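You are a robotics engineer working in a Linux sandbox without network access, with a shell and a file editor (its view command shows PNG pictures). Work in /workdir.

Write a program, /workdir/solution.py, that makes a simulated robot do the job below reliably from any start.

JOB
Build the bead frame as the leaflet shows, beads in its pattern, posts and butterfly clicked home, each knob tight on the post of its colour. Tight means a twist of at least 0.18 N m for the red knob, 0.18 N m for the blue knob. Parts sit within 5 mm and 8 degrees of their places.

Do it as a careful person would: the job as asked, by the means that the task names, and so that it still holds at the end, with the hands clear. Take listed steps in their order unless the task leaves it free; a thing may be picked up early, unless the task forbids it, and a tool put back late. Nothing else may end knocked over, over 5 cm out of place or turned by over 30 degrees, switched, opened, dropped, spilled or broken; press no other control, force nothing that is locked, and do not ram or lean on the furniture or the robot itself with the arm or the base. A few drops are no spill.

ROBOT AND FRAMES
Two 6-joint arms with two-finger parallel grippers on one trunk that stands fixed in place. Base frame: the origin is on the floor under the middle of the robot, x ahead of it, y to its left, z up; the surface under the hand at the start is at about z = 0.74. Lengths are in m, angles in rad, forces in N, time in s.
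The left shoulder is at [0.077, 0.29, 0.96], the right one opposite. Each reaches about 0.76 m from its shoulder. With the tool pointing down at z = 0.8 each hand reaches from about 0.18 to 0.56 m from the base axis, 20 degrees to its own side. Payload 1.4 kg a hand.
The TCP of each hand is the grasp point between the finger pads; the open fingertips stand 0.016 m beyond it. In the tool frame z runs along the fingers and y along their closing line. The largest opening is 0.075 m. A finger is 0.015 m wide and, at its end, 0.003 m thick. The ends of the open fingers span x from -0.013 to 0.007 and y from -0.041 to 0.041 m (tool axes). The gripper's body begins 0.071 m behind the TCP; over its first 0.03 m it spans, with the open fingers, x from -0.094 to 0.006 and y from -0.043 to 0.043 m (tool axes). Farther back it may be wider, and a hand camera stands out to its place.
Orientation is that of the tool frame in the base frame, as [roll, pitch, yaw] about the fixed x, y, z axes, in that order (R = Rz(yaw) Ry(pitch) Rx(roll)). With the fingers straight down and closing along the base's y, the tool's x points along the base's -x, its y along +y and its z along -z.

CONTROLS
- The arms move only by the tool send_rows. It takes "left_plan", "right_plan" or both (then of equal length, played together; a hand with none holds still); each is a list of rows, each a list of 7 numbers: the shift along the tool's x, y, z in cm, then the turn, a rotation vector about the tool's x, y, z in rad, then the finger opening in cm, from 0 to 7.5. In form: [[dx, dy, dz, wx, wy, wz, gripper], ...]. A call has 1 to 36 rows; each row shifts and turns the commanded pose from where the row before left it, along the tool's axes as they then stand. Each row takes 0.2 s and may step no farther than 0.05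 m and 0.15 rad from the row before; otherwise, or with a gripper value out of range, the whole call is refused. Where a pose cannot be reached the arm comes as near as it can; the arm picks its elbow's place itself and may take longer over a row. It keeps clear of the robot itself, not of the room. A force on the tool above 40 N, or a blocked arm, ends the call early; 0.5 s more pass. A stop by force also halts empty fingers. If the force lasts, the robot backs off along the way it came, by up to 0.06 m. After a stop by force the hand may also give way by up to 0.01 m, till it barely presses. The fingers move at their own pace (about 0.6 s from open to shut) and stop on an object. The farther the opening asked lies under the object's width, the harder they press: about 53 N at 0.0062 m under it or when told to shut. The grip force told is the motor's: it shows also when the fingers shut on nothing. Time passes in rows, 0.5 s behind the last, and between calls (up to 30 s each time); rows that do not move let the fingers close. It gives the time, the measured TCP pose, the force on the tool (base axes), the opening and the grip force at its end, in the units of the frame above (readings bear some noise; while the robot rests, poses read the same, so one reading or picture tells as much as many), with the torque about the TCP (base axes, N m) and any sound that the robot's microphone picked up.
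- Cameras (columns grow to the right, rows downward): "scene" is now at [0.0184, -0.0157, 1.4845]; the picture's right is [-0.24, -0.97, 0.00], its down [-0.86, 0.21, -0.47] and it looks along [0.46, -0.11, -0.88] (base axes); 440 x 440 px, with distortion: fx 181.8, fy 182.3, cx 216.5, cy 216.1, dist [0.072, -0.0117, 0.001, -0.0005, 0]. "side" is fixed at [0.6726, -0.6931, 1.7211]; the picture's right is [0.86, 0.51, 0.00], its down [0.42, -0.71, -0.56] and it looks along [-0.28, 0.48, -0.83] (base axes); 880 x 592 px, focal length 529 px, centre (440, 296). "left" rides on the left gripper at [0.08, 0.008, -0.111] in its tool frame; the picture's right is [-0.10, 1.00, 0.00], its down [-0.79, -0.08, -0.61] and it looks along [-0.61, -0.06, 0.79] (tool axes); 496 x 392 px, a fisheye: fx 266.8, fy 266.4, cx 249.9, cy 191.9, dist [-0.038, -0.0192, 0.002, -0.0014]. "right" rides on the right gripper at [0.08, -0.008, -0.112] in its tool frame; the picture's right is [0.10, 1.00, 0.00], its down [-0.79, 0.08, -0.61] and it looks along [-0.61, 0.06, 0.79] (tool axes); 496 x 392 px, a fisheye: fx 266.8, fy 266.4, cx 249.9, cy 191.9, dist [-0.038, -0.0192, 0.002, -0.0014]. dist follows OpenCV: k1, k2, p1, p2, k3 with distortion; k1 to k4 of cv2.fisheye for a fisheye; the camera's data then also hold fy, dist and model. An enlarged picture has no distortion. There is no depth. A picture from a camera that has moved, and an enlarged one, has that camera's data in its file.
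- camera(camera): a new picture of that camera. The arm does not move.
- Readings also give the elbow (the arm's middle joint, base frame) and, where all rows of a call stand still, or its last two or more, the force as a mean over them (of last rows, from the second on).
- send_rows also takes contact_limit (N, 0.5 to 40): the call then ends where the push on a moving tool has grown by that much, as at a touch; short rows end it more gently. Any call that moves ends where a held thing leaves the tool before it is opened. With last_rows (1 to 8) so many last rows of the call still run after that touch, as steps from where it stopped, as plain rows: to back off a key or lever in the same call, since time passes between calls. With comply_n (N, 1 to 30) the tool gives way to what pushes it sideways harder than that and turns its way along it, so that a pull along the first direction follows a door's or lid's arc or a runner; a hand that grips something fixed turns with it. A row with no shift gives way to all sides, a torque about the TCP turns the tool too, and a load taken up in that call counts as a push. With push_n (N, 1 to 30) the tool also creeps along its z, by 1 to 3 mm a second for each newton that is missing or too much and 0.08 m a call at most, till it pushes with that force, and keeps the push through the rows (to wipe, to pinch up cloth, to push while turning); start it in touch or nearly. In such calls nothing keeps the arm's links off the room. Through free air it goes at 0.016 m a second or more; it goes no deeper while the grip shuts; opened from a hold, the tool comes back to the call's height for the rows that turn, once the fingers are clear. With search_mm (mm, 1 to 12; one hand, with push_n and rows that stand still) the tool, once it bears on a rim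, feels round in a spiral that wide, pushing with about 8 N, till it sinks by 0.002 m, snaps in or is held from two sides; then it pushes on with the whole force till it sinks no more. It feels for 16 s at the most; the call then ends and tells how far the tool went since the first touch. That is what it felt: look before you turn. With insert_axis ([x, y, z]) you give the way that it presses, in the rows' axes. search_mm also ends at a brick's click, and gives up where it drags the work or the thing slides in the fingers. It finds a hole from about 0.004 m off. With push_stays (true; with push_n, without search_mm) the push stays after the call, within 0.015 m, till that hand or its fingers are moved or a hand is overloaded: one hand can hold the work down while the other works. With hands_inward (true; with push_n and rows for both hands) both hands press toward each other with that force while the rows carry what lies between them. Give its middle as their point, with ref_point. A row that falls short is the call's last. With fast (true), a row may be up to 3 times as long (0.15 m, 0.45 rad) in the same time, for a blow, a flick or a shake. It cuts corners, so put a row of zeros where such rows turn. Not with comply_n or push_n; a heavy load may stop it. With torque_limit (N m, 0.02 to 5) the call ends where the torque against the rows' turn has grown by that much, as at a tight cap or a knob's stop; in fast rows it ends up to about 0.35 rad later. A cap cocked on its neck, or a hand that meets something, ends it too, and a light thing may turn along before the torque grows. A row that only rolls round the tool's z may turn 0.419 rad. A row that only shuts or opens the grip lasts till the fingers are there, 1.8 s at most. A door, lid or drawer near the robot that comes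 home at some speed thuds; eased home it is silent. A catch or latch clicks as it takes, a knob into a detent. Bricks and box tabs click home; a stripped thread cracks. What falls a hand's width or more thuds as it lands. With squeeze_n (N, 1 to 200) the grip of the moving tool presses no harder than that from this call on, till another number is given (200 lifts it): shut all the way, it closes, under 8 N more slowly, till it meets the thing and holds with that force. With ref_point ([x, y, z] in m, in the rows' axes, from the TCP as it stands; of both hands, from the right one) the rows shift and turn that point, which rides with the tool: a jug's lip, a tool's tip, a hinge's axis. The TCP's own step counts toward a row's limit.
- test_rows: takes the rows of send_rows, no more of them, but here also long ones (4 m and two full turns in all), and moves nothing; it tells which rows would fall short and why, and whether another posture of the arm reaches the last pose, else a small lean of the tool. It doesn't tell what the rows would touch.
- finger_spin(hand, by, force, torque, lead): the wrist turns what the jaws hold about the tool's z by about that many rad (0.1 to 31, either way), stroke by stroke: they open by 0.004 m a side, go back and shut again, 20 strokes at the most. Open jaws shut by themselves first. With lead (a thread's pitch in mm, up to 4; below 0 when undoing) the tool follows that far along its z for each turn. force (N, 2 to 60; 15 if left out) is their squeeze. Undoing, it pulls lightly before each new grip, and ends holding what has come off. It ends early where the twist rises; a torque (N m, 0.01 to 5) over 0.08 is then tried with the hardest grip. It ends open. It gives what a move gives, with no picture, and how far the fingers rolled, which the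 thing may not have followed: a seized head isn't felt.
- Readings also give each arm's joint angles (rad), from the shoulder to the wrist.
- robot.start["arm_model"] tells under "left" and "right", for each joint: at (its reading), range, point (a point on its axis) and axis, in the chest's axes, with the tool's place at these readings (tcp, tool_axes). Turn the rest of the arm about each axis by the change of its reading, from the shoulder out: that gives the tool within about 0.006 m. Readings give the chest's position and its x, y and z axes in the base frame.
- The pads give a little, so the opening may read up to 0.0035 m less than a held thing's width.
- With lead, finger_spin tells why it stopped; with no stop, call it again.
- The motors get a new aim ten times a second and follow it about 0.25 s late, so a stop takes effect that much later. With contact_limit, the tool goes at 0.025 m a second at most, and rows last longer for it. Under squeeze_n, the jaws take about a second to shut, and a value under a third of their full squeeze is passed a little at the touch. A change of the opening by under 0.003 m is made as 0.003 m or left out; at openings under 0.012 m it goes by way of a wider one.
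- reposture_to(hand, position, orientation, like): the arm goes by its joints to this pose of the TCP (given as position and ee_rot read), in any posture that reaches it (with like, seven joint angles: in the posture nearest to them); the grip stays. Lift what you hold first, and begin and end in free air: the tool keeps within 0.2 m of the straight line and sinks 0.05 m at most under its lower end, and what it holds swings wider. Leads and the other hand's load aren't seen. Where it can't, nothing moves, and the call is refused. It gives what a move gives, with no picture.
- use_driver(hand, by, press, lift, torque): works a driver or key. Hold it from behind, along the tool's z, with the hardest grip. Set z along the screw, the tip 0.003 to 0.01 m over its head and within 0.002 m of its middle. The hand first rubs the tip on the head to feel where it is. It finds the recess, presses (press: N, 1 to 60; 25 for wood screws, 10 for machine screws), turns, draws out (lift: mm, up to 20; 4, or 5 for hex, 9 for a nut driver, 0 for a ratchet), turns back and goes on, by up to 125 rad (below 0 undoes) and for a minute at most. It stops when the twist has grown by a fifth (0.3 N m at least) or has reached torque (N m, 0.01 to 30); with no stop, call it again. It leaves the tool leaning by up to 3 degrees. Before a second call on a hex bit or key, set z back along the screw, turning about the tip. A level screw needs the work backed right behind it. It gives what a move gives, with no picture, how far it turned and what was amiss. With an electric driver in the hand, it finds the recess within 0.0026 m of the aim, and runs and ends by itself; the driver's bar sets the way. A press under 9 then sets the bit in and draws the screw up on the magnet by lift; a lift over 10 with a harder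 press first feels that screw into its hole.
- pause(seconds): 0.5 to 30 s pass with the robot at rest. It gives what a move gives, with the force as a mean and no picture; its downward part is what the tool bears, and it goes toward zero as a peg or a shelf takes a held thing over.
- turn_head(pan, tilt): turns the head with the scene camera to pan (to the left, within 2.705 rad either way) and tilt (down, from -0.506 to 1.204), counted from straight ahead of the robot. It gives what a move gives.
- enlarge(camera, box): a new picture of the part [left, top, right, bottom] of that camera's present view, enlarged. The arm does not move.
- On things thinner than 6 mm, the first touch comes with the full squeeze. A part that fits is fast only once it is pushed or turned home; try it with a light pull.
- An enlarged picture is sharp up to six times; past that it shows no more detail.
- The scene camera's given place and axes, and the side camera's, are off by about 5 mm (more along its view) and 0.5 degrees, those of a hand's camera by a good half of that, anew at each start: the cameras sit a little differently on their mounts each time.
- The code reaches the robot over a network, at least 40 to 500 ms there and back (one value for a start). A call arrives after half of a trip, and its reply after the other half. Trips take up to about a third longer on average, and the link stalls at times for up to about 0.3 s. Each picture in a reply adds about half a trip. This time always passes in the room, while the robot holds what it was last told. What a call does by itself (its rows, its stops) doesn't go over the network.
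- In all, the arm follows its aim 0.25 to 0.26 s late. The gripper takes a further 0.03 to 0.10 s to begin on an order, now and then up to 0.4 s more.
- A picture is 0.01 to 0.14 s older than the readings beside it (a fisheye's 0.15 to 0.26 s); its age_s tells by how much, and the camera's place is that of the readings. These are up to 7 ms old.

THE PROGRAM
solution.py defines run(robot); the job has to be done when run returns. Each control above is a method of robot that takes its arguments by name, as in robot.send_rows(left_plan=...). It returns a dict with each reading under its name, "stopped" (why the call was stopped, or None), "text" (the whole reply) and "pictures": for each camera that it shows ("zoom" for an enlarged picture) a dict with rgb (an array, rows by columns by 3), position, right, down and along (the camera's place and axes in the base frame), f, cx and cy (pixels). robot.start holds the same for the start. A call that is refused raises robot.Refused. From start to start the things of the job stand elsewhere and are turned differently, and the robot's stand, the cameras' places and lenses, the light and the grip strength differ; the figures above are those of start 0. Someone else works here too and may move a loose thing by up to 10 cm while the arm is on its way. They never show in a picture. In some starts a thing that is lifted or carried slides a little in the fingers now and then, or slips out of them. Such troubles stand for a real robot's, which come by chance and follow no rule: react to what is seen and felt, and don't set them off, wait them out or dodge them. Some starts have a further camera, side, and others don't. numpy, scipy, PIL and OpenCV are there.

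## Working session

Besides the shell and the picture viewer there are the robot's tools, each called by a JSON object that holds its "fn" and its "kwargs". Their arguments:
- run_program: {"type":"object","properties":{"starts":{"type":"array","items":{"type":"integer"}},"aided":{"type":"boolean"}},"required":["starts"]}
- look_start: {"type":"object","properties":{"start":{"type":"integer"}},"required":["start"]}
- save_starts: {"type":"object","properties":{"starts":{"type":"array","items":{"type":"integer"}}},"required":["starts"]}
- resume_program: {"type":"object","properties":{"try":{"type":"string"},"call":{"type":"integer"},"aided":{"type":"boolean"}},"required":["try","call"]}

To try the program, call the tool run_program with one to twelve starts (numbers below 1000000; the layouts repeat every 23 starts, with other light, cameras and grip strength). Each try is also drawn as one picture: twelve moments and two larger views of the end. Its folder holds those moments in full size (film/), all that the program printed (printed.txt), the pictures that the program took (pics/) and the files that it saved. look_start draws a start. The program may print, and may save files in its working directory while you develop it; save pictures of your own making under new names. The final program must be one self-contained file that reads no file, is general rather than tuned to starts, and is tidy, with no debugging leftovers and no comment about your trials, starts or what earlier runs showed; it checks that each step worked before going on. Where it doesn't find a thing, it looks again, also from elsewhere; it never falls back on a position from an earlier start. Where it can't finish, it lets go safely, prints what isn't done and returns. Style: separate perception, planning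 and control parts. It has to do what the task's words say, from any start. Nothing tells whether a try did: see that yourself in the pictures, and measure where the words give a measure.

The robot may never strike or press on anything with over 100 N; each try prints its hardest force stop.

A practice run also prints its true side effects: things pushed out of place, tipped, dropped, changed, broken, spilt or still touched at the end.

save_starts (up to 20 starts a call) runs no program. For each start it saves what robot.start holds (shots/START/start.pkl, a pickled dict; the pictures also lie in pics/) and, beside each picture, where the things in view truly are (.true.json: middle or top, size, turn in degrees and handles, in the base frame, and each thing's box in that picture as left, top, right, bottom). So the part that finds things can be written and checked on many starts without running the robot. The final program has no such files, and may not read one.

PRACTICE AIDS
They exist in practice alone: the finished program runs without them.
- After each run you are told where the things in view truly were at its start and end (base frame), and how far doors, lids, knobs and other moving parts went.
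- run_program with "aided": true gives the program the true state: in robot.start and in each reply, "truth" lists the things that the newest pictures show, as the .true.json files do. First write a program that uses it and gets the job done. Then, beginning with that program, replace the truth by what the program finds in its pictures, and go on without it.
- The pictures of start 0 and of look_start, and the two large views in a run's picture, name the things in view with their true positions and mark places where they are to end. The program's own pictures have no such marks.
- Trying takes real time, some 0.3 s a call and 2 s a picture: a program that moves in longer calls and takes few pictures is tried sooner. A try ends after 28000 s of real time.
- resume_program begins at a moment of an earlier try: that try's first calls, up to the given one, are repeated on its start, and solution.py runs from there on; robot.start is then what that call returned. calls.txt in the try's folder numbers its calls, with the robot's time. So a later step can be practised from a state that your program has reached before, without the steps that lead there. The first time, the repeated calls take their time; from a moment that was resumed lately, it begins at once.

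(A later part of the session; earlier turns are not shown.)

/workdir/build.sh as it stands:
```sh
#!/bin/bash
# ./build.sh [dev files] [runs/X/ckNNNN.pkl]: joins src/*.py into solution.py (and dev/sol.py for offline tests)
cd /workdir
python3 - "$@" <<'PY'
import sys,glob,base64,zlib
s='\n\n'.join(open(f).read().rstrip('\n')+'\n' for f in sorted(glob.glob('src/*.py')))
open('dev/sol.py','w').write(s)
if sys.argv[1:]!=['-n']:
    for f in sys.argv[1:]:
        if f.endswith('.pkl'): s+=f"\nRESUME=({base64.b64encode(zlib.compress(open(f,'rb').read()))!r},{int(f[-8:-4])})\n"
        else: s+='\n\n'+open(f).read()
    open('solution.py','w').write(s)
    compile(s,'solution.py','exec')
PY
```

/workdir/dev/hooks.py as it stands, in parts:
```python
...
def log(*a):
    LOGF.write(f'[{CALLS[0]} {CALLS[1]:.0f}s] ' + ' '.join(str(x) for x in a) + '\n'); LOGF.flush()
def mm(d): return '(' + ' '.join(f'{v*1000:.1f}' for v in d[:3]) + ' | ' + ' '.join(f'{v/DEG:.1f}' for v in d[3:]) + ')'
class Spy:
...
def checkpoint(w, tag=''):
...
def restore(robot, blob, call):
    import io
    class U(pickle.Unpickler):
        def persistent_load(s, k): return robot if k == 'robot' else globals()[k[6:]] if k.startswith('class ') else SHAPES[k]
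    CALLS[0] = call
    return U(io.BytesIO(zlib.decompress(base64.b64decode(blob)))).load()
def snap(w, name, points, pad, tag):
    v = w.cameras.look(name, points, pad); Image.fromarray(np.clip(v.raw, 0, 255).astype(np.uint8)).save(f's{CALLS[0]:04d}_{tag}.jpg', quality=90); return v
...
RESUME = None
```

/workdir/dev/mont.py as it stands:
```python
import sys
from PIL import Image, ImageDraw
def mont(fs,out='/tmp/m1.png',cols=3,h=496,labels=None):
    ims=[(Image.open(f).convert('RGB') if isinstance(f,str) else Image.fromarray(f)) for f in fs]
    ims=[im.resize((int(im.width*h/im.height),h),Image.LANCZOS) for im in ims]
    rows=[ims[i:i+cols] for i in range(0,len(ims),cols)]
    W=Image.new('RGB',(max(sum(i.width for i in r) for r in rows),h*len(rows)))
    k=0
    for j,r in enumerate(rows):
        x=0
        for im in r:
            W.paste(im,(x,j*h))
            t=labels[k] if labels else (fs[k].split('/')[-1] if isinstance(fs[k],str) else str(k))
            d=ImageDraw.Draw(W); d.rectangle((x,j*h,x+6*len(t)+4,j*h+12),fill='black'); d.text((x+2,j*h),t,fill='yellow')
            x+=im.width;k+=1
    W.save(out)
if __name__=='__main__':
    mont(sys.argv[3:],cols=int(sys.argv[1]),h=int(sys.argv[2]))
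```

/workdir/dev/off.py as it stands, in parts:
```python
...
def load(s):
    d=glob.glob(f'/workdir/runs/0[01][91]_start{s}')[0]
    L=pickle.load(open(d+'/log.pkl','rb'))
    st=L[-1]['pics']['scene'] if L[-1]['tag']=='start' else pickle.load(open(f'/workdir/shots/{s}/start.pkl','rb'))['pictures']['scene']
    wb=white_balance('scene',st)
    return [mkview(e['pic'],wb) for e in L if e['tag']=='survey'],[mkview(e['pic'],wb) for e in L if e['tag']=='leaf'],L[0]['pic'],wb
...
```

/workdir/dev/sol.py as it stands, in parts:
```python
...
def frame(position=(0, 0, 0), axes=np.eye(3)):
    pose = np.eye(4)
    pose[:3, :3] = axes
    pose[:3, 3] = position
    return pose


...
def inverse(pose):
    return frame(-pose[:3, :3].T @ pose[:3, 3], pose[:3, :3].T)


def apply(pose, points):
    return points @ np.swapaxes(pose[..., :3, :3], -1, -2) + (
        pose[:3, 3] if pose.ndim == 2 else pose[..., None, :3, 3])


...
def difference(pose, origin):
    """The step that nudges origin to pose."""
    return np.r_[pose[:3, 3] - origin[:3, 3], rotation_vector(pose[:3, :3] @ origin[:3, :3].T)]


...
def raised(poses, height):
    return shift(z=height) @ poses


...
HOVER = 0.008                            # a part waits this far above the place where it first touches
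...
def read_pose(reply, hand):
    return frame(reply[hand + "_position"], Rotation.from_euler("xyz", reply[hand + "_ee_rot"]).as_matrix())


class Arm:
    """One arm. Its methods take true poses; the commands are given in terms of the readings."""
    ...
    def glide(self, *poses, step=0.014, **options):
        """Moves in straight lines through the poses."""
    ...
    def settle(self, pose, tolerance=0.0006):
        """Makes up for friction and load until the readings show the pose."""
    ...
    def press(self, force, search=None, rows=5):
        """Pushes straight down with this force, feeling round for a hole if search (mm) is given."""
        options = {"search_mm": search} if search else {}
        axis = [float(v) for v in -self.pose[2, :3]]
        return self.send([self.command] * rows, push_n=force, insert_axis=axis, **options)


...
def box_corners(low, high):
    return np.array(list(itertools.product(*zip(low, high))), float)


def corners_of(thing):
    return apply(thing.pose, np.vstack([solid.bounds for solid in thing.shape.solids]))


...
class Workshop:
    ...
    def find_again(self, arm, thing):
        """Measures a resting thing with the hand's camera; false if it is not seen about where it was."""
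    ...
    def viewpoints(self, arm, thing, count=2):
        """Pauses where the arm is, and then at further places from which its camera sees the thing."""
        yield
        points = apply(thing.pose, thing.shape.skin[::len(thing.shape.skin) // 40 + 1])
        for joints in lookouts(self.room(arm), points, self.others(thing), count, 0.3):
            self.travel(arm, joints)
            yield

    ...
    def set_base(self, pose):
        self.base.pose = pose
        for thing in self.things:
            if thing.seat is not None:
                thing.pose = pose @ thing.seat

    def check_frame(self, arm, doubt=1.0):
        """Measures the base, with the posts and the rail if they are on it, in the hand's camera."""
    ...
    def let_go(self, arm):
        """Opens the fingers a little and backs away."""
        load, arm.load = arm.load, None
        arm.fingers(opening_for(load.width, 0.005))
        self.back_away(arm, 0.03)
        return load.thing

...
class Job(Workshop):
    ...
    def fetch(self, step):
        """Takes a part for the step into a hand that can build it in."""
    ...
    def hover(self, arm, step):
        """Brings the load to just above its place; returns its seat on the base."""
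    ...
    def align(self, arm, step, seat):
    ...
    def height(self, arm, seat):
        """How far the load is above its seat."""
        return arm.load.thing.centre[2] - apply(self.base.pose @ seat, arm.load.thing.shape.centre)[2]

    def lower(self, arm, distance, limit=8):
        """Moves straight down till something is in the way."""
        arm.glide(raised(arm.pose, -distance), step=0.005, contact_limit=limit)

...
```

```bash
cd /workdir; tail -45 runs/019_start0/log.txt | grep -v '^ \|Trace' | cut -c1-330; grep RESULT runs/019_start0/log.txt; tail -22 runs/019_start3/log.txt | head -6 | cut -c1-300; tail -5 runs/019_start3/calls.txt | cut -c1-300
```

```text
[596 820s]   fit red post (0.2 -1.2 -1.5 | 0.3 0.4 0.2) sup 0.90 n 91.0
[597 820s]   fit base (-1.4 0.9 -0.6 | 0.1 -0.0 -0.0) sup 0.97 n 116.0
[604 826s]   fit base (-0.1 -0.1 0.2 | 0.0 -0.0 -0.1) sup 1.00 n 115.0
[610 831s]   fit base (0.2 0.0 0.4 | 0.0 -0.0 0.0) sup 1.00 n 114.0
[616 835s]   fit base (-0.5 0.3 -0.3 | -0.0 -0.0 0.2) sup 0.99 n 114.0
[616 835s] CHECKPOINT hover red post
[617 837s]   call send_rows right {'contact_limit': 8} F [-2.6, -4.6, -2.0] w 0.0253 stopped in row 2 (right hand): the force on the tool changed by as much as was asked; the commanded pose now lies on the row's line, as far along as the tool got
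[617 837s] height 0.029111959012254607
[618 839s]   call send_rows right {'push_n': 8} F [4.3, 6.5, 0.6] w 0.0253 
[618 839s] height 0.012179918468260387
[618 839s] learn_from_touch right 
[623 843s]   fit base (-1.2 0.4 -0.3 | -0.0 0.0 0.0) sup 0.99 n 114.0
[627 845s]   fit base (-0.3 0.2 -0.5 | -0.0 0.0 -0.0) sup 0.99 n 114.0
[633 850s]   fit base (-0.4 0.1 -0.2 | -0.0 0.0 0.1) sup 1.00 n 114.0
[634 851s]   call send_rows right {'contact_limit': 8} F [-3.9, -8.5, -2.7] w 0.0253 stopped in row 2 (right hand): the force on the tool changed by as much as was asked; the commanded pose now lies on the row's line, as far along as the tool got
[634 851s] height 0.031182137658840703
[635 853s]   call send_rows right {'push_n': 8} F [-2.5, -7.1, 2.9] w 0.0253 
[635 853s] height 0.030385234048096454
[636 870s]   call send_rows right {'push_n': 10, 'search_mm': 5} F [4.8, 6.5, 9.0] w 0.0253 the right tool went since the first touch: [0.0018, -0.0044, -0.0005]
[636 870s] height 0.02948567119347778
[636 870s] learn_from_touch right 
[643 875s]   fit base (1.0 -0.3 0.5 | 0.0 -0.0 -0.1) sup 1.00 n 113.0
[648 880s]   fit base (0.4 -0.0 0.3 | 0.0 -0.0 -0.1) sup 1.00 n 115.0
[649 881s]   call send_rows right {'contact_limit': 8} F [-2.3, -4.4, -2.7] w 0.0253 stopped in row 2 (right hand): the force on the tool changed by as much as was asked; the commanded pose now lies on the row's line, as far along as the tool got
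[649 881s] height 0.0283720005241046
[650 883s]   call send_rows right {'push_n': 8} F [3.7, 6.2, 8.6] w 0.0253 
[650 883s] height 0.019786295856771163
[651 900s]   call send_rows right {'push_n': 10, 'search_mm': 5} F [2.9, 8.6, 9.5] w 0.0253 the right tool went since the first touch: [0.0044, -0.0002, -0.0004]
[651 900s] height 0.01865834220264362
[651 900s] learn_from_touch right 
[658 905s]   fit base (-0.0 -0.1 0.2 | 0.0 -0.0 0.0) sup 0.99 n 114.0
[664 910s]   fit base (0.1 0.5 0.1 | 0.0 -0.0 0.2) sup 1.00 n 114.0
[670 914s]   fit base (-0.4 -0.3 -0.3 | -0.0 -0.0 -0.0) sup 1.00 n 115.0
[670 914s] TROUBLE the red post does not go in
<run_path>.Trouble: the red post does not go in

[181 304s] RESULT True rod (0.4 -0.3 0.2 | 0.0 -0.1 0.0)
[219 345s] RESULT True rod (0.5 -0.1 0.0 | 0.0 0.1 0.0)
[256 385s] RESULT True rod (0.3 -0.5 -0.8 | -0.3 0.4 0.0)
[283 420s] RESULT True ball (0.1 -1.5 1.4 | 0.0 -0.0 -0.0)
[315 461s] RESULT True cube (-0.1 -1.0 1.3 | -0.0 0.1 -0.1)
[349 505s] RESULT True drum (2.8 -0.3 -1.0 | 0.6 0.4 -0.0)
[380 555s] RESULT True drum (2.5 -1.1 -1.8 | 0.0 -0.1 0.0)
[428 612s] RESULT True ball (-0.6 -1.4 1.2 | 0.0 -0.0 -0.0)
[460 648s] RESULT True cube (1.4 -0.6 0.2 | -0.0 0.0 -0.2)
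[505 699s] RESULT True cube (-1.5 -2.2 -0.4 | 0.1 -0.4 0.3)
[536 738s] RESULT True drum (1.7 -0.2 -3.5 | -0.3 -0.0 0.0)
[574 788s] RESULT True ball (2.7 0.1 -0.1 | 0.0 -0.0 -0.0)
  File "solution.py", line 2068, in run
    w.set_up_base(); checkpoint(w,'base')
    ~~~~~~~~~~~~~^^
  File "solution.py", line 1870, in set_up_base
    self.shift_thing(Planner(self.models, self.base, self.others(self.base)).transfer(Goal([site], 0.02)))
    ~~~~~~~~~~~~~~~~^^^^^^^^^^^^^^^^^^^^^^^^^^^^^^^^^^^^^^^^^^^^^^^^^^^^^^^^^^^^^^^^^^^^^^^^^^^^^^^^^^^^^^
167 257.0 s send_rows
168 257.9 s send_rows
169 259.4 s send_rows
170 260.6 s send_rows
171 262.8 s send_rows
```

```bash
cd /workdir && grep -v '^ \|Trace' runs/019_start3/log.txt | tail -12 | cut -c1-330; ls runs/019_start3/film; python3 dev/mont.py 2 560 $(ls runs/019_start3/film/*.png | tail -2)
```

```text
[139 214s]   fit ball (0.4 -0.7 1.3 | -0.0 -0.0 0.9) sup 1.00 n 138.0
[139 214s] take right
[143 224s]   fit red knob (0.5 0.1 1.2 | -0.0 0.0 -1.5) sup 1.00 n 79.0
[149 230s] put_down right 
[151 235s]   fit red knob (-0.4 -0.6 -0.2 | 0.5 -0.3 -0.6) sup 1.00 n 53.0
[154 238s] let_go right
[157 240s]   fit red knob (0.7 0.8 2.4 | 0.1 -0.0 -1.0) sup 1.00 n 82.0
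[157 240s] take right
[160 250s]   fit base (3.2 2.5 -2.2 | 0.4 0.3 0.3) sup 0.99 n 209.0
[170 261s] put_down right 
<run_path>.Trouble: the right arm was held up on its way (None)

00_0s.png
01_22s.png
02_35s.png
03_58s.png
04_83s.png
05_105s.png
06_116s.png
07_140s.png
08_167s.png
09_199s.png
10_224s.png
11_263s.png
```

View /workdir/runs/019_start3/film.png

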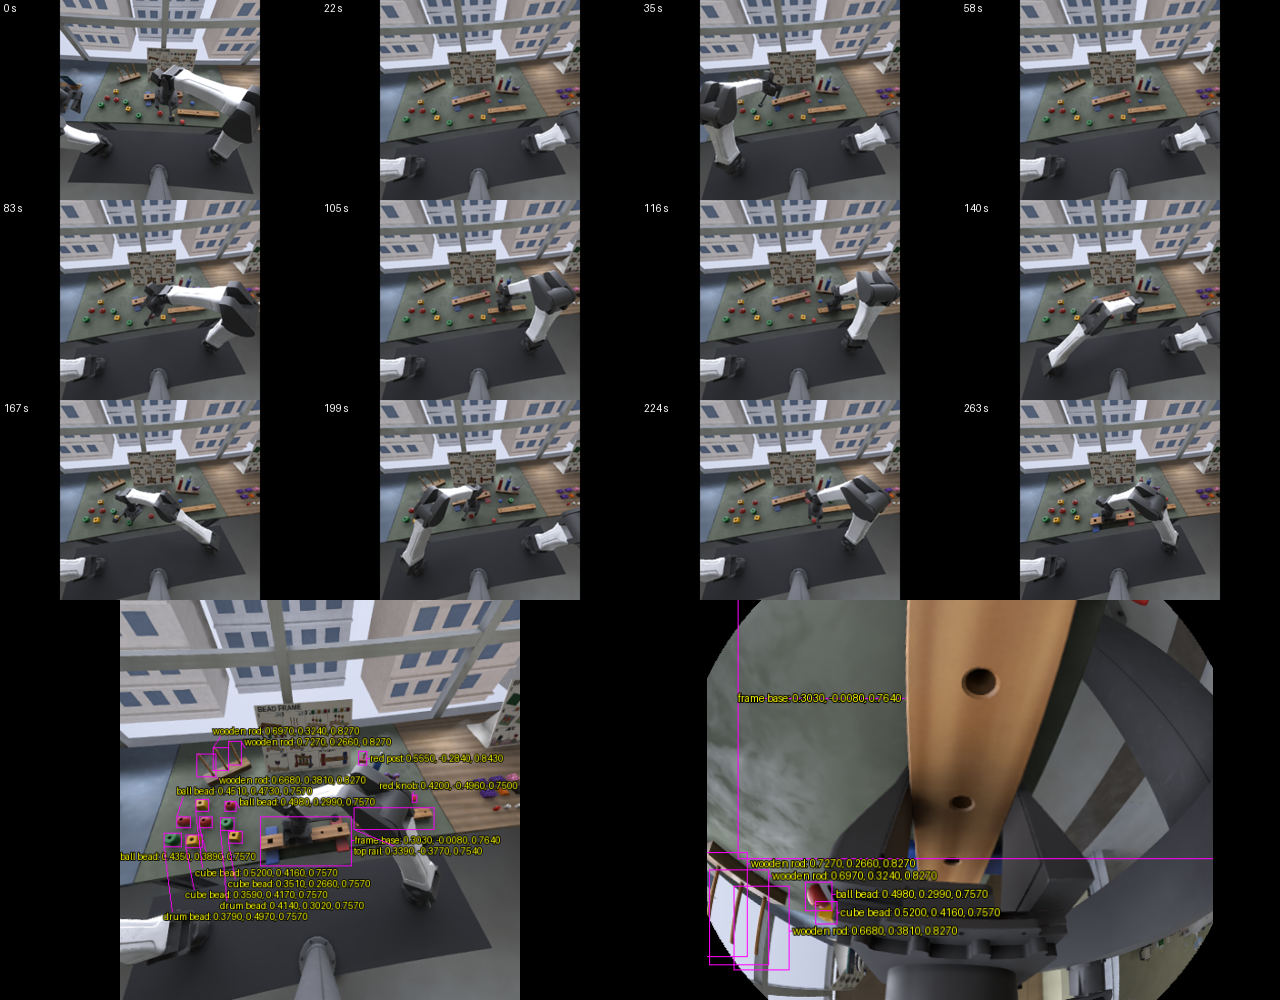

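```bash
cd /workdir && cat >> dev/hooks.py <<'E'
TRACEF = open('trace.txt', 'w'); _finish = Arm.finish
def finish(s, reply, astray=False):
    r = read_pose(reply, s.hand)
    TRACEF.write(f"[{CALLS[0]}] {s.hand} at {r[:3,3].round(4)} read-cmd {mm(difference(r, s.command))} trim {mm(s.trim)} F {reply[s.hand+'_ft_force']} M {reply[s.hand+'_moment']} w {reply[s.hand+'_width']} {'ASTRAY' if astray else ''} {'STOP' if reply['stopped'] else ''}\n"); TRACEF.flush()
    return _finish(s, reply, astray)
Arm.finish = finish
E
cat > dev/exp3.py <<'E'
def post(w, arm, step, seat):
    w.lower(arm, w.height(arm, seat) + 0.002, 14); log('height', w.height(arm, seat))
    for f in (8, 8, 14, 20, 26, 30, 1):
        arm.press(f); log('height', f, w.height(arm, seat))
    thing = arm.load.thing; thing.seat = seat; w.set_base(w.base.pose); w.let_go(arm)
    ok = any(w.check_frame(arm) and w.find_again(arm, thing) for _ in w.viewpoints(arm, thing))
    log('RESULT', ok, step.kind, mm(difference(inverse(w.base.pose) @ thing.pose, seat))); w.set_base(w.base.pose)
    snap(w, arm.hand, apply(thing.pose, box_corners((-.03,-.03,0),(.03,.03,.05))), 0.0, 'foot')
    checkpoint(w, 'built ' + step.kind)
def run(robot):
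    try:
        w = restore(Spy(robot), *RESUME)
        arm = next(a for a in w.arms.values() if a.load)
        post(w, arm, w.steps[12], w.seat)
        arm = w.fetch(w.steps[13]); seat = w.hover(arm, w.steps[13]); post(w, arm, w.steps[13], seat)
        arm = w.fetch(w.steps[14]); checkpoint(w, 'fetched rail')
        w.seat = w.hover(arm, w.steps[14]); checkpoint(w, 'hover rail')
        snap(w, arm.hand, corners_of(arm.load.thing), 0.05, 'rail')
        snap(w, 'scene', corners_of(arm.load.thing), 0.02, 'railscene')
    except Exception:
        log(traceback.format_exc()); print(traceback.format_exc()[-600:])
E
./build.sh dev/hooks.py dev/exp3.py runs/019_start0/ck0616.pkl
```

```text
(no output)
```

{"fn": "resume_program", "kwargs": {"try": "019_start0", "call": 616}}

```text
start 0: the program ran to its end; ended at 916 s after 55 calls; force stops 0; side effects: none; picture: runs/020_start0/film.png
truly, at the start (base frame, m): frame base middle [0.468, -0.183, 0.762], turned -91.0 degrees; wooden rod middle [0.537, 0.181, 0.827], turned 177.0 degrees; wooden rod middle [0.534, 0.116, 0.827], turned 177.0 degrees; wooden rod middle [0.531, 0.051, 0.827], turned 177.0 degrees; ball bead middle [0.288, -0.102, 0.757], turned -140.0 degrees; ball bead middle [0.399, 0.05, 0.757], turned -10.0 degrees; ball bead middle [0.624, 0.166, 0.757], turned -168.0 degrees; cube bead middle [0.289, 0.246, 0.757], turned -87.0 degrees; cube bead middle [0.319, 0.364, 0.757], turned 53.0 degrees; cube bead middle [0.502, 0.268, 0.757], turned -24.0 degrees; drum bead middle [0.478, 0.343, 0.757], turned -124.0 degrees; drum bead middle [0.228, 0.032, 0.757], turned 132.0 degrees; drum bead middle [0.369, 0.294, 0.757], turned 169.0 degrees; top rail middle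 [0.247, -0.426, 0.754], turned -82.0 degrees; red post middle [0.524, -0.452, 0.843], turned -101.0 degrees; red knob middle [0.352, -0.306, 0.75], turned 63.0 degrees
truly, at the end (base frame, m): frame base middle [0.261, 0.004, 0.762], turned -98.0 degrees; wooden rod middle [0.269, 0.068, 0.842], turned 47.0 degrees; wooden rod middle [0.261, 0.004, 0.842], turned -163.0 degrees; wooden rod middle [0.252, -0.061, 0.842], turned 40.0 degrees; ball bead middle [0.26, 0.004, 0.836], turned 166.0 degrees; ball bead middle [0.253, -0.062, 0.871], turned 117.0 degrees; ball bead middle [0.269, 0.068, 0.801], turned 113.0 degrees; cube bead middle [0.268, 0.069, 0.871], turned -97.0 degrees; cube bead middle [0.252, -0.061, 0.836], turned -8.0 degrees; cube bead middle [0.26, 0.005, 0.801], turned 172.0 degrees; drum bead middle [0.26, 0.005, 0.871], turned 49.0 degrees; drum bead middle [0.253, -0.06, 0.801], turned -56.0 degrees; drum bead middle [0.269, 0.067, 0.836], turned 163.0 degrees; top rail middle [0.247, -0.426, 0.754], turned -82.0 degrees; red post middle [0.279, 0.138, 0.858], turned -8.0 degrees; red knob middle [0.352, -0.306, 0.75], turned 63.0 degrees
Traceback (most recent call last):
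  File "solution.py", line 2082, in run
    arm = w.fetch(w.steps[14]); checkpoint(w, 'fetched rail')
  File "solution.py", line 1880, in fetch
    return self.take(min(plans, key=lambda plan: plan.cost))
           ~~~~~~~~~^^^^^^^^^^^^^^^^^^^^^^^^^^^^^^^^^^^^^^^^
  File "solution.py", line 1812, in take
    raise Trouble(f"the {thing.kind} is not where it was seen")
<run_path>.Trouble: the rail is not where it was seen
```

```bash
cd /workdir && grep -v '^ \|Trace' runs/020_start0/log.txt | cut -c1-260; cat runs/020_start0/trace.txt | cut -c1-190
```

```text
[617 838s]   call send_rows right {'contact_limit': 14} F [4.4, 7.1, 6.9] w 0.0253 
[617 838s] height 0.001783971150979169
[618 840s]   call send_rows right {'push_n': 8} F [2.5, 4.9, 9.2] w 0.0253 
[618 840s] height 8 0.0008089375871705995
[619 842s]   call send_rows right {'push_n': 8} F [3.6, 4.2, 8.5] w 0.0253 
[619 842s] height 8 0.0008089375871705995
[620 844s]   call send_rows right {'push_n': 14} F [2.0, 2.2, 13.7] w 0.0253 
[620 844s] height 14 -0.0008735044036827233
[621 845s]   call send_rows right {'push_n': 20} F [0.5, 0.6, 19.2] w 0.0253 heard: snap
[621 845s] height 20 -0.0029098924657964265
[622 847s]   call send_rows right {'push_n': 26} F [-0.5, -3.4, 25.2] w 0.0253 
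[622 847s] height 26 -0.0041025146618712816
[623 849s]   call send_rows right {'push_n': 30} F [-1.7, -4.6, 26.8] w 0.0253 
[623 849s] height 30 -0.00811005142879595
[624 850s]   call send_rows right {'push_n': 1} F [-6.2, -9.4, 3.1] w 0.0253 
[624 850s] height 1 -0.0011723646725029235
[628 854s]   fit base (1.1 -0.7 1.4 | -0.3 0.1 -0.1) sup 0.99 n 157.0
[629 854s]   fit red post (-0.1 -0.2 0.4 | 0.0 -0.0 0.3) sup 1.00 n 92.0
[629 854s] RESULT True red post (0.2 -0.1 0.4 | 0.0 0.0 0.3)
[630 854s] CHECKPOINT built red post
[634 863s]   fit blue post (1.4 -0.4 -1.2 | -0.1 -0.2 0.7) sup 0.98 n 101.6
[644 876s]   fit blue post (-0.7 -1.6 -0.7 | -0.1 0.3 0.1) sup 0.84 n 87.0
[645 876s]   fit base (-0.6 -0.5 1.2 | -0.1 -0.5 -0.0) sup 1.00 n 52.0
[648 880s]   fit base (0.0 -0.3 0.2 | -0.0 0.0 -0.1) sup 0.96 n 91.0
[649 882s]   call send_rows right {'contact_limit': 14} F [-2.4, -2.9, -2.9] w 0.0253 stopped in row 6 (right hand): the force on the tool changed by as much as was asked; the commanded pose now lies on the row's line, as far along as the tool got
[649 882s] height 0.014590883277388889
[650 884s]   call send_rows right {'push_n': 8} F [-3.5, -2.8, 7.4] w 0.0253 
[650 884s] height 8 0.013810649787758367
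[651 885s]   call send_rows right {'push_n': 8} F [0.2, -0.7, 6.8] w 0.0253 
[651 885s] height 8 0.013915480218509746
[652 887s]   call send_rows right {'push_n': 14} F [1.3, -0.1, 15.0] w 0.0253 
[652 887s] height 14 0.012714450609576322
[653 889s]   call send_rows right {'push_n': 20} F [1.0, -1.5, 16.9] w 0.0253 
[653 889s] height 20 0.010231599761449717
[654 891s]   call send_rows right {'push_n': 26} F [1.3, -1.8, 17.1] w 0.0255 
[654 891s] height 26 0.004571988545862271
[655 892s]   call send_rows right {'push_n': 30} F [6.9, -4.6, 18.8] w 0.0255 
[655 892s] height 30 -0.004554451692863504
[656 894s]   call send_rows right {'push_n': 1} F [-0.3, -2.7, 0.1] w 0.0253 
[656 894s] height 1 -0.007536854383704994
[660 898s]   fit base (-7.0 3.7 -3.5 | -0.5 -0.6 -2.9) sup 0.34 n 140.4
[663 904s]   fit base (-14.5 -1.1 8.2 | -0.8 0.2 -3.9) sup 0.24 n 79.0
[666 910s]   fit base (13.7 0.2 3.7 | -0.1 -0.0 0.0) sup 0.06 n 82.2
[666 910s] RESULT False blue post (0.0 -0.0 0.0 | -0.0 0.0 -0.0)
[667 910s] CHECKPOINT built blue post
[671 915s]   fit rail (-2.1 -1.6 0.2 | 0.0 0.0 0.0) sup 0.00 n 0
[671 915s]   fit rail (-2.1 -1.7 0.1 | 0.0 0.0 0.0) sup 0.00 n 0
<run_path>.Trouble: the rail is not where it was seen

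[617] right at [0.2819 0.1367 0.9051] read-cmd (-1.6 -1.7 1.2 | -0.4 -0.1 -0.1) trim (1.4 2.0 2.7 | 0.6 0.0 0.1) F [4.4, 7.1, 6.9] M [-0.15, 0.02, 0.01] w 0.0253  
[618] right at [0.2817 0.1362 0.9041] read-cmd (-1.8 -2.2 0.2 | -0.3 -0.2 -0.1) trim (1.4 2.0 2.7 | 0.6 0.0 0.1) F [2.5, 4.9, 9.2] M [-0.24, 0.05, -0.06] w 0.0253 ASTRAY 
[619] right at [0.2817 0.1362 0.9041] read-cmd (0.0 0.0 0.0 | 0.0 0.0 0.0) trim (0.0 0.0 0.0 | 0.0 0.0 0.0) F [3.6, 4.2, 8.5] M [-0.19, 0.1, -0.03] w 0.0253 ASTRAY 
[620] right at [0.2814 0.1357 0.9024] read-cmd (-0.3 -0.5 -1.7 | 0.3 -0.1 -0.1) trim (0.0 0.0 0.0 | 0.0 0.0 0.0) F [2.0, 2.2, 13.7] M [-0.34, 0.02, 0.0] w 0.0253 ASTRAY 
[621] right at [0.2812 0.1378 0.9004] read-cmd (-0.2 2.1 -2.0 | 0.5 -0.1 0.1) trim (0.0 0.0 0.0 | 0.0 0.0 0.0) F [0.5, 0.6, 19.2] M [-0.3, 0.22, 0.13] w 0.0253 ASTRAY 
[622] right at [0.2804 0.1379 0.8992] read-cmd (-0.8 0.1 -1.2 | 0.3 -0.1 0.1) trim (0.0 0.0 0.0 | 0.0 0.0 0.0) F [-0.5, -3.4, 25.2] M [-0.25, 0.18, 0.07] w 0.0253 ASTRAY 
[623] right at [0.2796 0.1372 0.8952] read-cmd (-0.8 -0.7 -4.0 | -0.1 0.2 -0.0) trim (0.0 0.0 0.0 | 0.0 0.0 0.0) F [-1.7, -4.6, 26.8] M [-0.16, 0.12, 0.13] w 0.0253 ASTRAY 
[624] right at [0.281  0.1383 0.9022] read-cmd (1.4 1.1 7.0 | -0.2 0.2 0.1) trim (0.0 0.0 0.0 | 0.0 0.0 0.0) F [-6.2, -9.4, 3.1] M [0.37, -0.13, 0.01] w 0.0253 ASTRAY 
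[625] right at [0.2812 0.1384 0.9037] read-cmd (0.2 0.1 1.5 | 0.2 0.1 -0.1) trim (0.0 0.0 0.0 | 0.0 0.0 0.0) F [0.7, 0.0, -0.6] M [-0.03, 0.0, 0.0] w 0.0363  
[626] right at [0.2814 0.1125 0.9629] read-cmd (0.6 1.2 -7.4 | -0.8 -0.4 -0.3) trim (0.0 0.0 0.0 | 0.0 0.0 0.0) F [-0.8, -0.7, -3.0] M [0.05, -0.05, -0.04] w 0.0363  
[631] right at [0.2827 0.1124 0.9649] read-cmd (1.9 1.1 -5.4 | -0.8 -0.6 -0.1) trim (0.0 0.0 0.0 | 0.0 0.0 0.0) F [-2.2, -2.7, -3.1] M [0.06, -0.01, -0.07] w 0.0444  
[632] right at [ 0.4977 -0.5107  0.9335] read-cmd (-0.8 -0.2 2.4 | 0.0 0.1 0.4) trim (0.0 0.0 0.0 | 0.0 0.0 0.0) F [0.8, -0.5, 3.2] M [0.04, 0.07, 0.05] w 0.0444  
[635] right at [ 0.4987 -0.5115  0.9298] read-cmd (-0.5 -0.7 -0.0 | 0.3 0.4 0.0) trim (0.0 0.0 0.0 | 0.0 0.0 0.0) F [4.2, -2.7, 2.5] M [0.06, 0.07, -0.08] w 0.0444  
[636] right at [ 0.5148 -0.515   0.8869] read-cmd (-1.0 0.0 1.9 | 0.2 0.2 0.4) trim (0.0 0.0 0.0 | 0.0 0.0 0.0) F [-10.7, 4.7, -1.6] M [0.01, -0.01, 0.05] w 0.0444  
[637] right at [ 0.5155 -0.5148  0.8827] read-cmd (-1.2 0.2 -0.8 | 0.0 0.3 0.5) trim (0.8 -0.0 -1.5 | -0.2 -0.2 -0.3) F [6.5, -2.0, 1.3] M [0.07, 0.06, 0.02] w 0.0444  
[638] right at [ 0.5183 -0.5156  0.8869] read-cmd (1.3 -0.4 1.6 | -0.2 0.0 0.5) trim (1.2 -0.2 0.4 | -0.1 -0.3 -0.5) F [-7.2, 3.6, -1.4] M [-0.04, -0.05, 0.05] w 0.0444  
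[639] right at [ 0.515  -0.5149  0.883 ] read-cmd (-0.1 -0.1 -0.8 | -0.1 0.4 0.5) trim (-0.7 0.2 -1.1 | 0.1 -0.1 -0.5) F [5.7, -2.9, 0.6] M [0.05, -0.01, 0.02] w 0.0444  
[640] right at [ 0.515  -0.5148  0.8848] read-cmd (-0.1 0.0 1.0 | 0.0 0.5 0.4) trim (-0.7 0.2 -1.1 | 0.1 -0.1 -0.5) F [0.7, 0.3, -0.1] M [0.04, 0.0, 0.01] w 0.0253  
[641] right at [ 0.514  -0.5142  0.9201] read-cmd (-0.5 0.0 -1.7 | 0.1 0.4 0.3) trim (-0.7 0.2 -1.1 | 0.1 -0.1 -0.5) F [3.4, -2.9, -0.2] M [-0.04, -0.02, -0.03] w 0.0253  
[642] right at [ 0.3486 -0.1309  0.9458] read-cmd (0.8 0.9 0.5 | -0.2 0.3 0.1) trim (0.0 0.0 0.0 | 0.0 0.0 0.0) F [5.9, 3.2, 1.3] M [0.05, 0.06, 0.06] w 0.0253  
[646] right at [ 0.2807 -0.1309  0.9405] read-cmd (1.3 0.3 -0.3 | -0.1 0.2 0.2) trim (0.0 0.0 0.0 | 0.0 0.0 0.0) F [3.3, 2.5, 0.6] M [0.04, 0.04, 0.08] w 0.0253  
[647] right at [ 0.2796 -0.1312  0.9313] read-cmd (0.2 -0.1 0.6 | -0.2 0.3 0.0) trim (0.0 0.0 0.0 | 0.0 0.0 0.0) F [0.9, -0.4, 2.4] M [-0.01, 0.11, 0.08] w 0.0253  
[649] right at [ 0.282  -0.1315  0.9154] read-cmd (2.3 -0.6 16.5 | -0.2 -0.7 -0.1) trim (0.0 0.0 0.0 | 0.0 0.0 0.0) F [-2.4, -2.9, -2.9] M [0.0, -0.1, 0.03] w 0.0253  STOP
[650] right at [ 0.2829 -0.1314  0.9146] read-cmd (0.9 0.1 -0.8 | -0.0 -0.1 -0.0) trim (0.0 0.0 0.0 | 0.0 0.0 0.0) F [-3.5, -2.8, 7.4] M [-0.08, 0.1, 0.02] w 0.0253 ASTRAY 
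[651] right at [ 0.2826 -0.131   0.9147] read-cmd (-0.3 0.4 0.1 | -0.0 -0.1 0.1) trim (0.0 0.0 0.0 | 0.0 0.0 0.0) F [0.2, -0.7, 6.8] M [-0.02, 0.11, 0.04] w 0.0253 ASTRAY 
[652] right at [ 0.2851 -0.1311  0.9134] read-cmd (2.5 -0.1 -1.3 | -0.0 -0.6 -0.2) trim (0.0 0.0 0.0 | 0.0 0.0 0.0) F [1.3, -0.1, 15.0] M [-0.1, 0.28, -0.02] w 0.0253 ASTRAY 
[653] right at [ 0.2916 -0.1305  0.9106] read-cmd (6.5 0.6 -2.8 | -0.1 -1.9 -0.0) trim (0.0 0.0 0.0 | 0.0 0.0 0.0) F [1.0, -1.5, 16.9] M [-0.14, 0.32, 0.02] w 0.0253 ASTRAY 
[654] right at [ 0.3043 -0.1298  0.9042] read-cmd (12.7 0.7 -6.4 | -0.4 -3.6 -0.1) trim (0.0 0.0 0.0 | 0.0 0.0 0.0) F [1.3, -1.8, 17.1] M [-0.17, 0.24, 0.06] w 0.0255 ASTRAY 
[655] right at [ 0.316  -0.1301  0.8941] read-cmd (11.7 -0.3 -10.1 | -0.9 -3.5 -0.4) trim (0.0 0.0 0.0 | 0.0 0.0 0.0) F [6.9, -4.6, 18.8] M [-0.3, 0.27, 0.12] w 0.0255 ASTRAY 
[656] right at [ 0.2923 -0.1281  0.8927] read-cmd (-23.7 2.0 -1.4 | 1.7 7.0 0.5) trim (0.0 0.0 0.0 | 0.0 0.0 0.0) F [-0.3, -2.7, 0.1] M [-0.04, -0.2, 0.04] w 0.0253 ASTRAY 
[657] right at [ 0.2821 -0.1296  0.8905] read-cmd (-10.2 -1.5 -2.2 | -0.1 2.4 0.3) trim (0.0 0.0 0.0 | 0.0 0.0 0.0) F [1.2, -0.1, 0.5] M [-0.05, -0.07, 0.04] w 0.0363  
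[658] right at [ 0.2431 -0.1315  0.9686] read-cmd (-7.5 -1.3 -0.5 | -0.3 3.1 0.2) trim (0.0 0.0 0.0 | 0.0 0.0 0.0) F [3.3, 3.3, 2.4] M [-0.03, 0.03, -0.01] w 0.0363  
[661] right at [ 0.3601 -0.119   0.8592] read-cmd (0.1 0.9 0.6 | 0.3 -0.2 -0.2) trim (0.0 0.0 0.0 | 0.0 0.0 0.0) F [-3.8, -3.0, 1.2] M [-0.07, -0.05, -0.05] w 0.0363  
[664] right at [ 0.2976 -0.1932  0.9375] read-cmd (-0.5 -0.4 -1.2 | -0.7 0.6 0.7) trim (0.0 0.0 0.0 | 0.0 0.0 0.0) F [4.6, 0.1, 1.7] M [-0.08, 0.02, 0.08] w 0.0363  
[668] right at [ 0.2976 -0.1931  0.9374] read-cmd (-0.5 -0.3 -1.3 | -0.3 0.5 0.4) trim (0.0 0.0 0.0 | 0.0 0.0 0.0) F [1.6, 0.2, 1.1] M [-0.02, 0.05, 0.04] w 0.0584  
[669] right at [ 0.2569 -0.4748  0.7978] read-cmd (-0.5 1.1 0.5 | 0.4 -0.3 -0.5) trim (0.0 0.0 0.0 | 0.0 0.0 0.0) F [1.6, 0.6, 2.7] M [0.08, -0.01, -0.05] w 0.0584  
```

```bash
cd /workdir && python3 dev/mont.py 3 440 runs/020_start0/f0634* runs/020_start0/f0644* runs/020_start0/f0648* runs/020_start0/f0660* runs/020_start0/f0663* runs/020_start0/s0630*
```

```text
(no output)
```

View /tmp/m1.png

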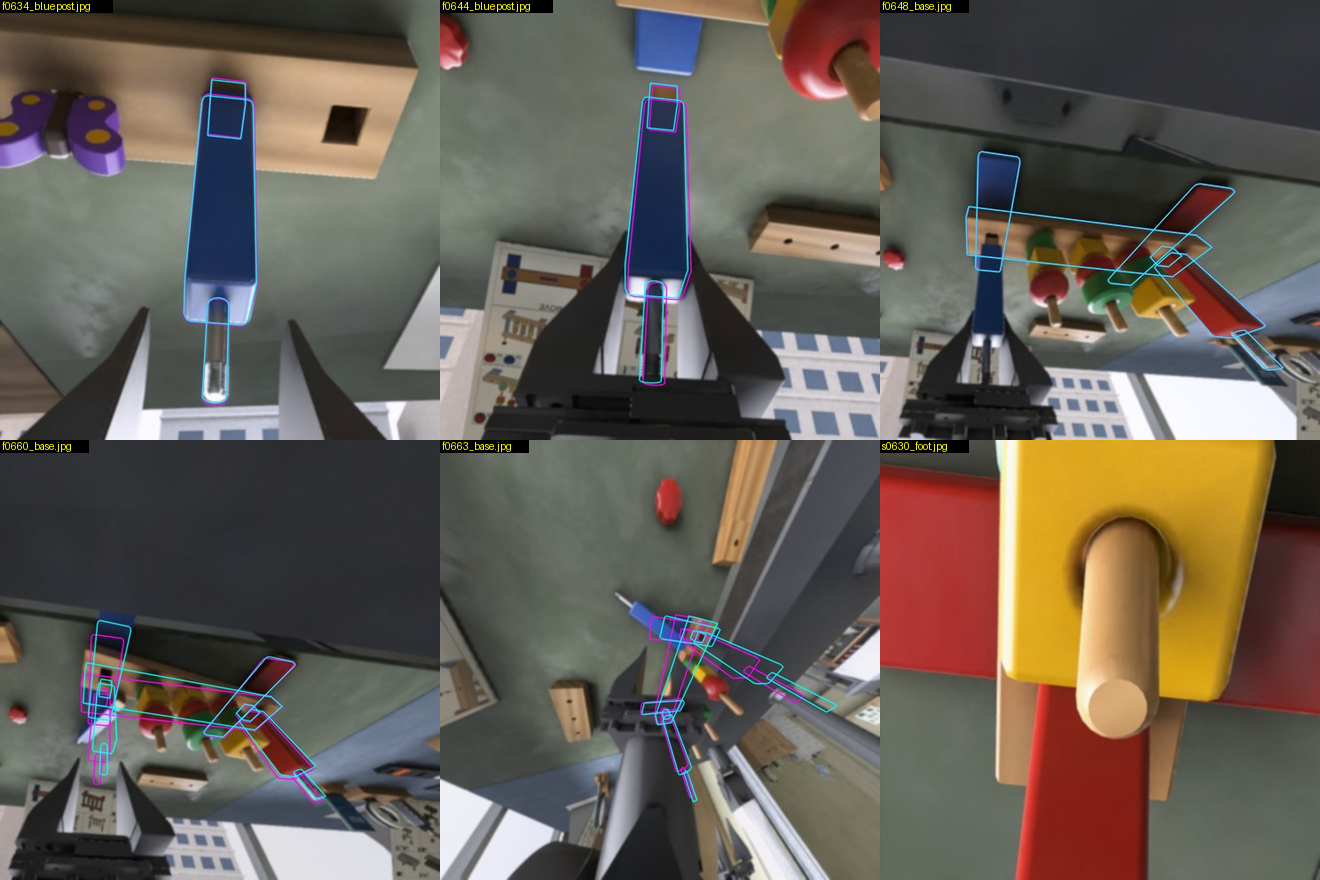

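```bash
cd /workdir
cat > dev/exp3.py <<'E'
def run(robot):
    try:
        w = restore(Spy(robot), *RESUME)
        step = w.steps[13]
        arm = w.fetch(step); seat = w.hover(arm, step); w.seat = seat; checkpoint(w, 'hover')
        log('tool in post', (inverse(arm.load.pose))[:3].round(3).tolist())
        for dx, dy in ((0,0),(1.5,0),(-1.5,0),(-3,0),(0,1.5),(0,-1.5),(0,0)):
            p = frame((dx/1000, dy/1000, 0)) @ raised(w.base.pose @ seat, step.depth + HOVER) @ inverse(arm.load.pose)
            arm.glide(p); arm.settle(p)
            log('---- offset', dx, dy, mm(difference(arm.pose @ arm.load.pose, w.base.pose @ seat)))
            w.lower(arm, w.height(arm, seat), 14); log('at', mm(difference(arm.pose @ arm.load.pose, w.base.pose @ seat)))
            arm.press(7); log('at', mm(difference(arm.pose @ arm.load.pose, w.base.pose @ seat)))
            snap(w, arm.hand, apply(w.base.pose @ seat, box_corners((-.02,-.02,0.02),(.02,.02,.04))), 0.0, 'foot')
            arm.glide(raised(arm.pose, step.depth + HOVER + .003 - w.height(arm, seat)))
            w.align(arm, step, seat)
    except Exception:
        log(traceback.format_exc()); print(traceback.format_exc()[-600:])
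E
./build.sh dev/hooks.py dev/exp3.py runs/020_start0/ck0630.pkl; head -3 runs/020_start0/calls.txt; tail -1 runs/020_start0/calls.txt
```

```text
1 5.8 s send_rows
2 11.1 s send_rows
3 12.4 s turn_head
671 915.6 s enlarge
```

{"fn": "resume_program", "kwargs": {"try": "020_start0", "call": 630}}

```text
start 0: the program ran to its end; ended at 984 s after 120 calls; force stops 0; side effects: bf post blue is still touched; picture: runs/021_start0/film.png
truly, at the start (base frame, m): frame base middle [0.468, -0.183, 0.762], turned -91.0 degrees; wooden rod middle [0.537, 0.181, 0.827], turned 177.0 degrees; wooden rod middle [0.534, 0.116, 0.827], turned 177.0 degrees; wooden rod middle [0.531, 0.051, 0.827], turned 177.0 degrees; ball bead middle [0.288, -0.102, 0.757], turned -140.0 degrees; ball bead middle [0.399, 0.05, 0.757], turned -10.0 degrees; ball bead middle [0.624, 0.166, 0.757], turned -168.0 degrees; cube bead middle [0.289, 0.246, 0.757], turned -87.0 degrees; cube bead middle [0.319, 0.364, 0.757], turned 53.0 degrees; cube bead middle [0.502, 0.268, 0.757], turned -24.0 degrees; drum bead middle [0.478, 0.343, 0.757], turned -124.0 degrees; drum bead middle [0.228, 0.032, 0.757], turned 132.0 degrees; drum bead middle [0.369, 0.294, 0.757], turned 169.0 degrees; top rail middle [0.247, -0.426, 0.754], turned -82.0 degrees; red post middle [0.524, -0.452, 0.843], turned -101.0 degrees; red knob middle [0.352, -0.306, 0.75], turned 63.0 degrees
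truly, at the end (base frame, m): frame base middle [0.283, 0.004, 0.762], turned -90.0 degrees; wooden rod middle [0.283, 0.068, 0.842], turned 55.0 degrees; wooden rod middle [0.283, 0.004, 0.842], turned -155.0 degrees; wooden rod middle [0.283, -0.062, 0.842], turned 48.0 degrees; ball bead middle [0.282, 0.003, 0.836], turned 174.0 degrees; ball bead middle [0.283, -0.063, 0.871], turned 125.0 degrees; ball bead middle [0.282, 0.068, 0.801], turned 120.0 degrees; cube bead middle [0.282, 0.068, 0.871], turned -90.0 degrees; cube bead middle [0.282, -0.062, 0.836], turned 0.0 degrees; cube bead middle [0.282, 0.004, 0.801], turned 180.0 degrees; drum bead middle [0.282, 0.004, 0.871], turned 57.0 degrees; drum bead middle [0.283, -0.061, 0.801], turned -48.0 degrees; drum bead middle [0.282, 0.067, 0.836], turned 170.0 degrees; top rail middle [0.247, -0.426, 0.754], turned -82.0 degrees; red post middle [0.283, 0.139, 0.858], turned 0.0 degrees; red knob middle [0.352, -0.306, 0.75], turned 63.0 degrees
```

```bash
cd /workdir && grep -v '^ \|Trace' runs/021_start0/log.txt | grep -v "fit base" | cut -c1-130;  python3 dev/mont.py 4 330 runs/021_start0/s0*
```

```text
[634 864s]   fit blue post (1.6 -0.1 -1.2 | -0.1 -0.2 3.3) sup 0.98 n 102.6
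[641 874s]   fit blue post (0.1 -0.0 -0.3 | 0.1 0.3 -0.1) sup 0.88 n 86.0
[648 881s] CHECKPOINT hover
[648 881s] tool in post [[-0.003, 1.0, -0.003, 0.0], [0.938, 0.002, -0.347, 0.001], [-0.347, -0.004, -0.938, 0.136]]
[652 885s] ---- offset 0 0 (-0.3 -0.9 30.3 | -0.3 0.0 -0.0)
[653 887s]   call send_rows right {'contact_limit': 14} F [-1.5, -2.5, -2.3] w 0.0253 stopped in row 6 (right hand): the force on 
[653 887s] at (1.6 -1.3 14.2 | -0.4 -0.4 0.0)
[654 889s]   call send_rows right {'push_n': 7} F [-2.6, -3.6, 5.2] w 0.0253 
[654 889s] at (1.6 -1.5 13.9 | -0.4 -0.4 0.0)
[669 902s] ---- offset 1.5 0 (3.6 1.3 30.9 | 0.1 -0.3 -0.2)
[670 904s]   call send_rows right {'contact_limit': 14} F [-1.4, -1.9, -1.9] w 0.0253 stopped in row 7 (right hand): the force on 
[670 904s] at (7.4 0.4 13.4 | -0.1 -0.9 0.0)
[671 905s]   call send_rows right {'push_n': 7} F [-2.5, -2.6, 5.3] w 0.0253 
[671 905s] at (8.4 0.6 12.7 | -0.1 -1.1 0.0)
[686 918s] ---- offset -1.5 0 (-1.1 -0.3 29.9 | -0.0 -0.1 -0.1)
[687 920s]   call send_rows right {'contact_limit': 14} F [-3.2, -2.9, 0.7] w 0.0253 stopped in row 6 (right hand): the force on t
[687 920s] at (0.3 -0.8 13.5 | 0.1 -0.5 -0.0)
[688 922s]   call send_rows right {'push_n': 7} F [-3.3, -2.3, 6.3] w 0.0253 
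[688 922s] at (0.5 -1.2 13.1 | -0.0 -0.5 -0.1)
[696 928s] ---- offset -3 0 (-3.3 0.6 29.8 | 0.2 0.0 -0.0)
[697 931s]   call send_rows right {'contact_limit': 14} F [-2.6, -3.3, -0.3] w 0.0253 stopped in row 7 (right hand): the force on 
[697 931s] at (-3.4 -2.7 12.8 | -0.3 -0.3 -0.1)
[698 932s]   call send_rows right {'push_n': 7} F [-3.2, -3.6, 2.3] w 0.0253 
[698 932s] at (-2.9 -2.9 12.4 | -0.4 -0.2 -0.0)
[718 949s] ---- offset 0 1.5 (-0.2 1.3 30.2 | -0.2 0.0 0.0)
[719 951s]   call send_rows right {'contact_limit': 14} F [-2.8, -3.4, -0.9] w 0.0253 stopped in row 7 (right hand): the force on 
[719 951s] at (-1.1 -0.0 12.0 | -0.5 0.1 0.1)
[720 953s]   call send_rows right {'push_n': 7} F [-0.6, -0.7, 7.7] w 0.0253 
[720 953s] at (-0.2 -0.8 11.0 | -0.6 0.0 0.1)
[731 962s] ---- offset 0 -1.5 (0.3 -1.0 30.4 | -0.0 -0.0 0.2)
[732 965s]   call send_rows right {'contact_limit': 14} F [-1.2, -1.9, -2.8] w 0.0253 stopped in row 7 (right hand): the force on 
[732 965s] at (1.5 -3.3 10.8 | -0.5 -0.4 0.3)
[733 966s]   call send_rows right {'push_n': 7} F [0.0, -0.7, 1.4] w 0.0253 
[733 966s] at (-1.4 -3.7 -1.9 | -0.6 0.1 0.2)
[741 973s] ---- offset 0 0 (0.5 0.7 29.8 | 0.1 -0.2 0.0)
[742 976s]   call send_rows right {'contact_limit': 14} F [1.3, 1.3, 1.4] w 0.0253 
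[742 976s] at (-0.2 -0.1 1.2 | 0.1 0.0 0.0)
[743 977s]   call send_rows right {'push_n': 7} F [1.8, 1.7, 7.7] w 0.0253 
[743 977s] at (-3.3 -0.9 -10.1 | -0.2 0.4 0.1)
```

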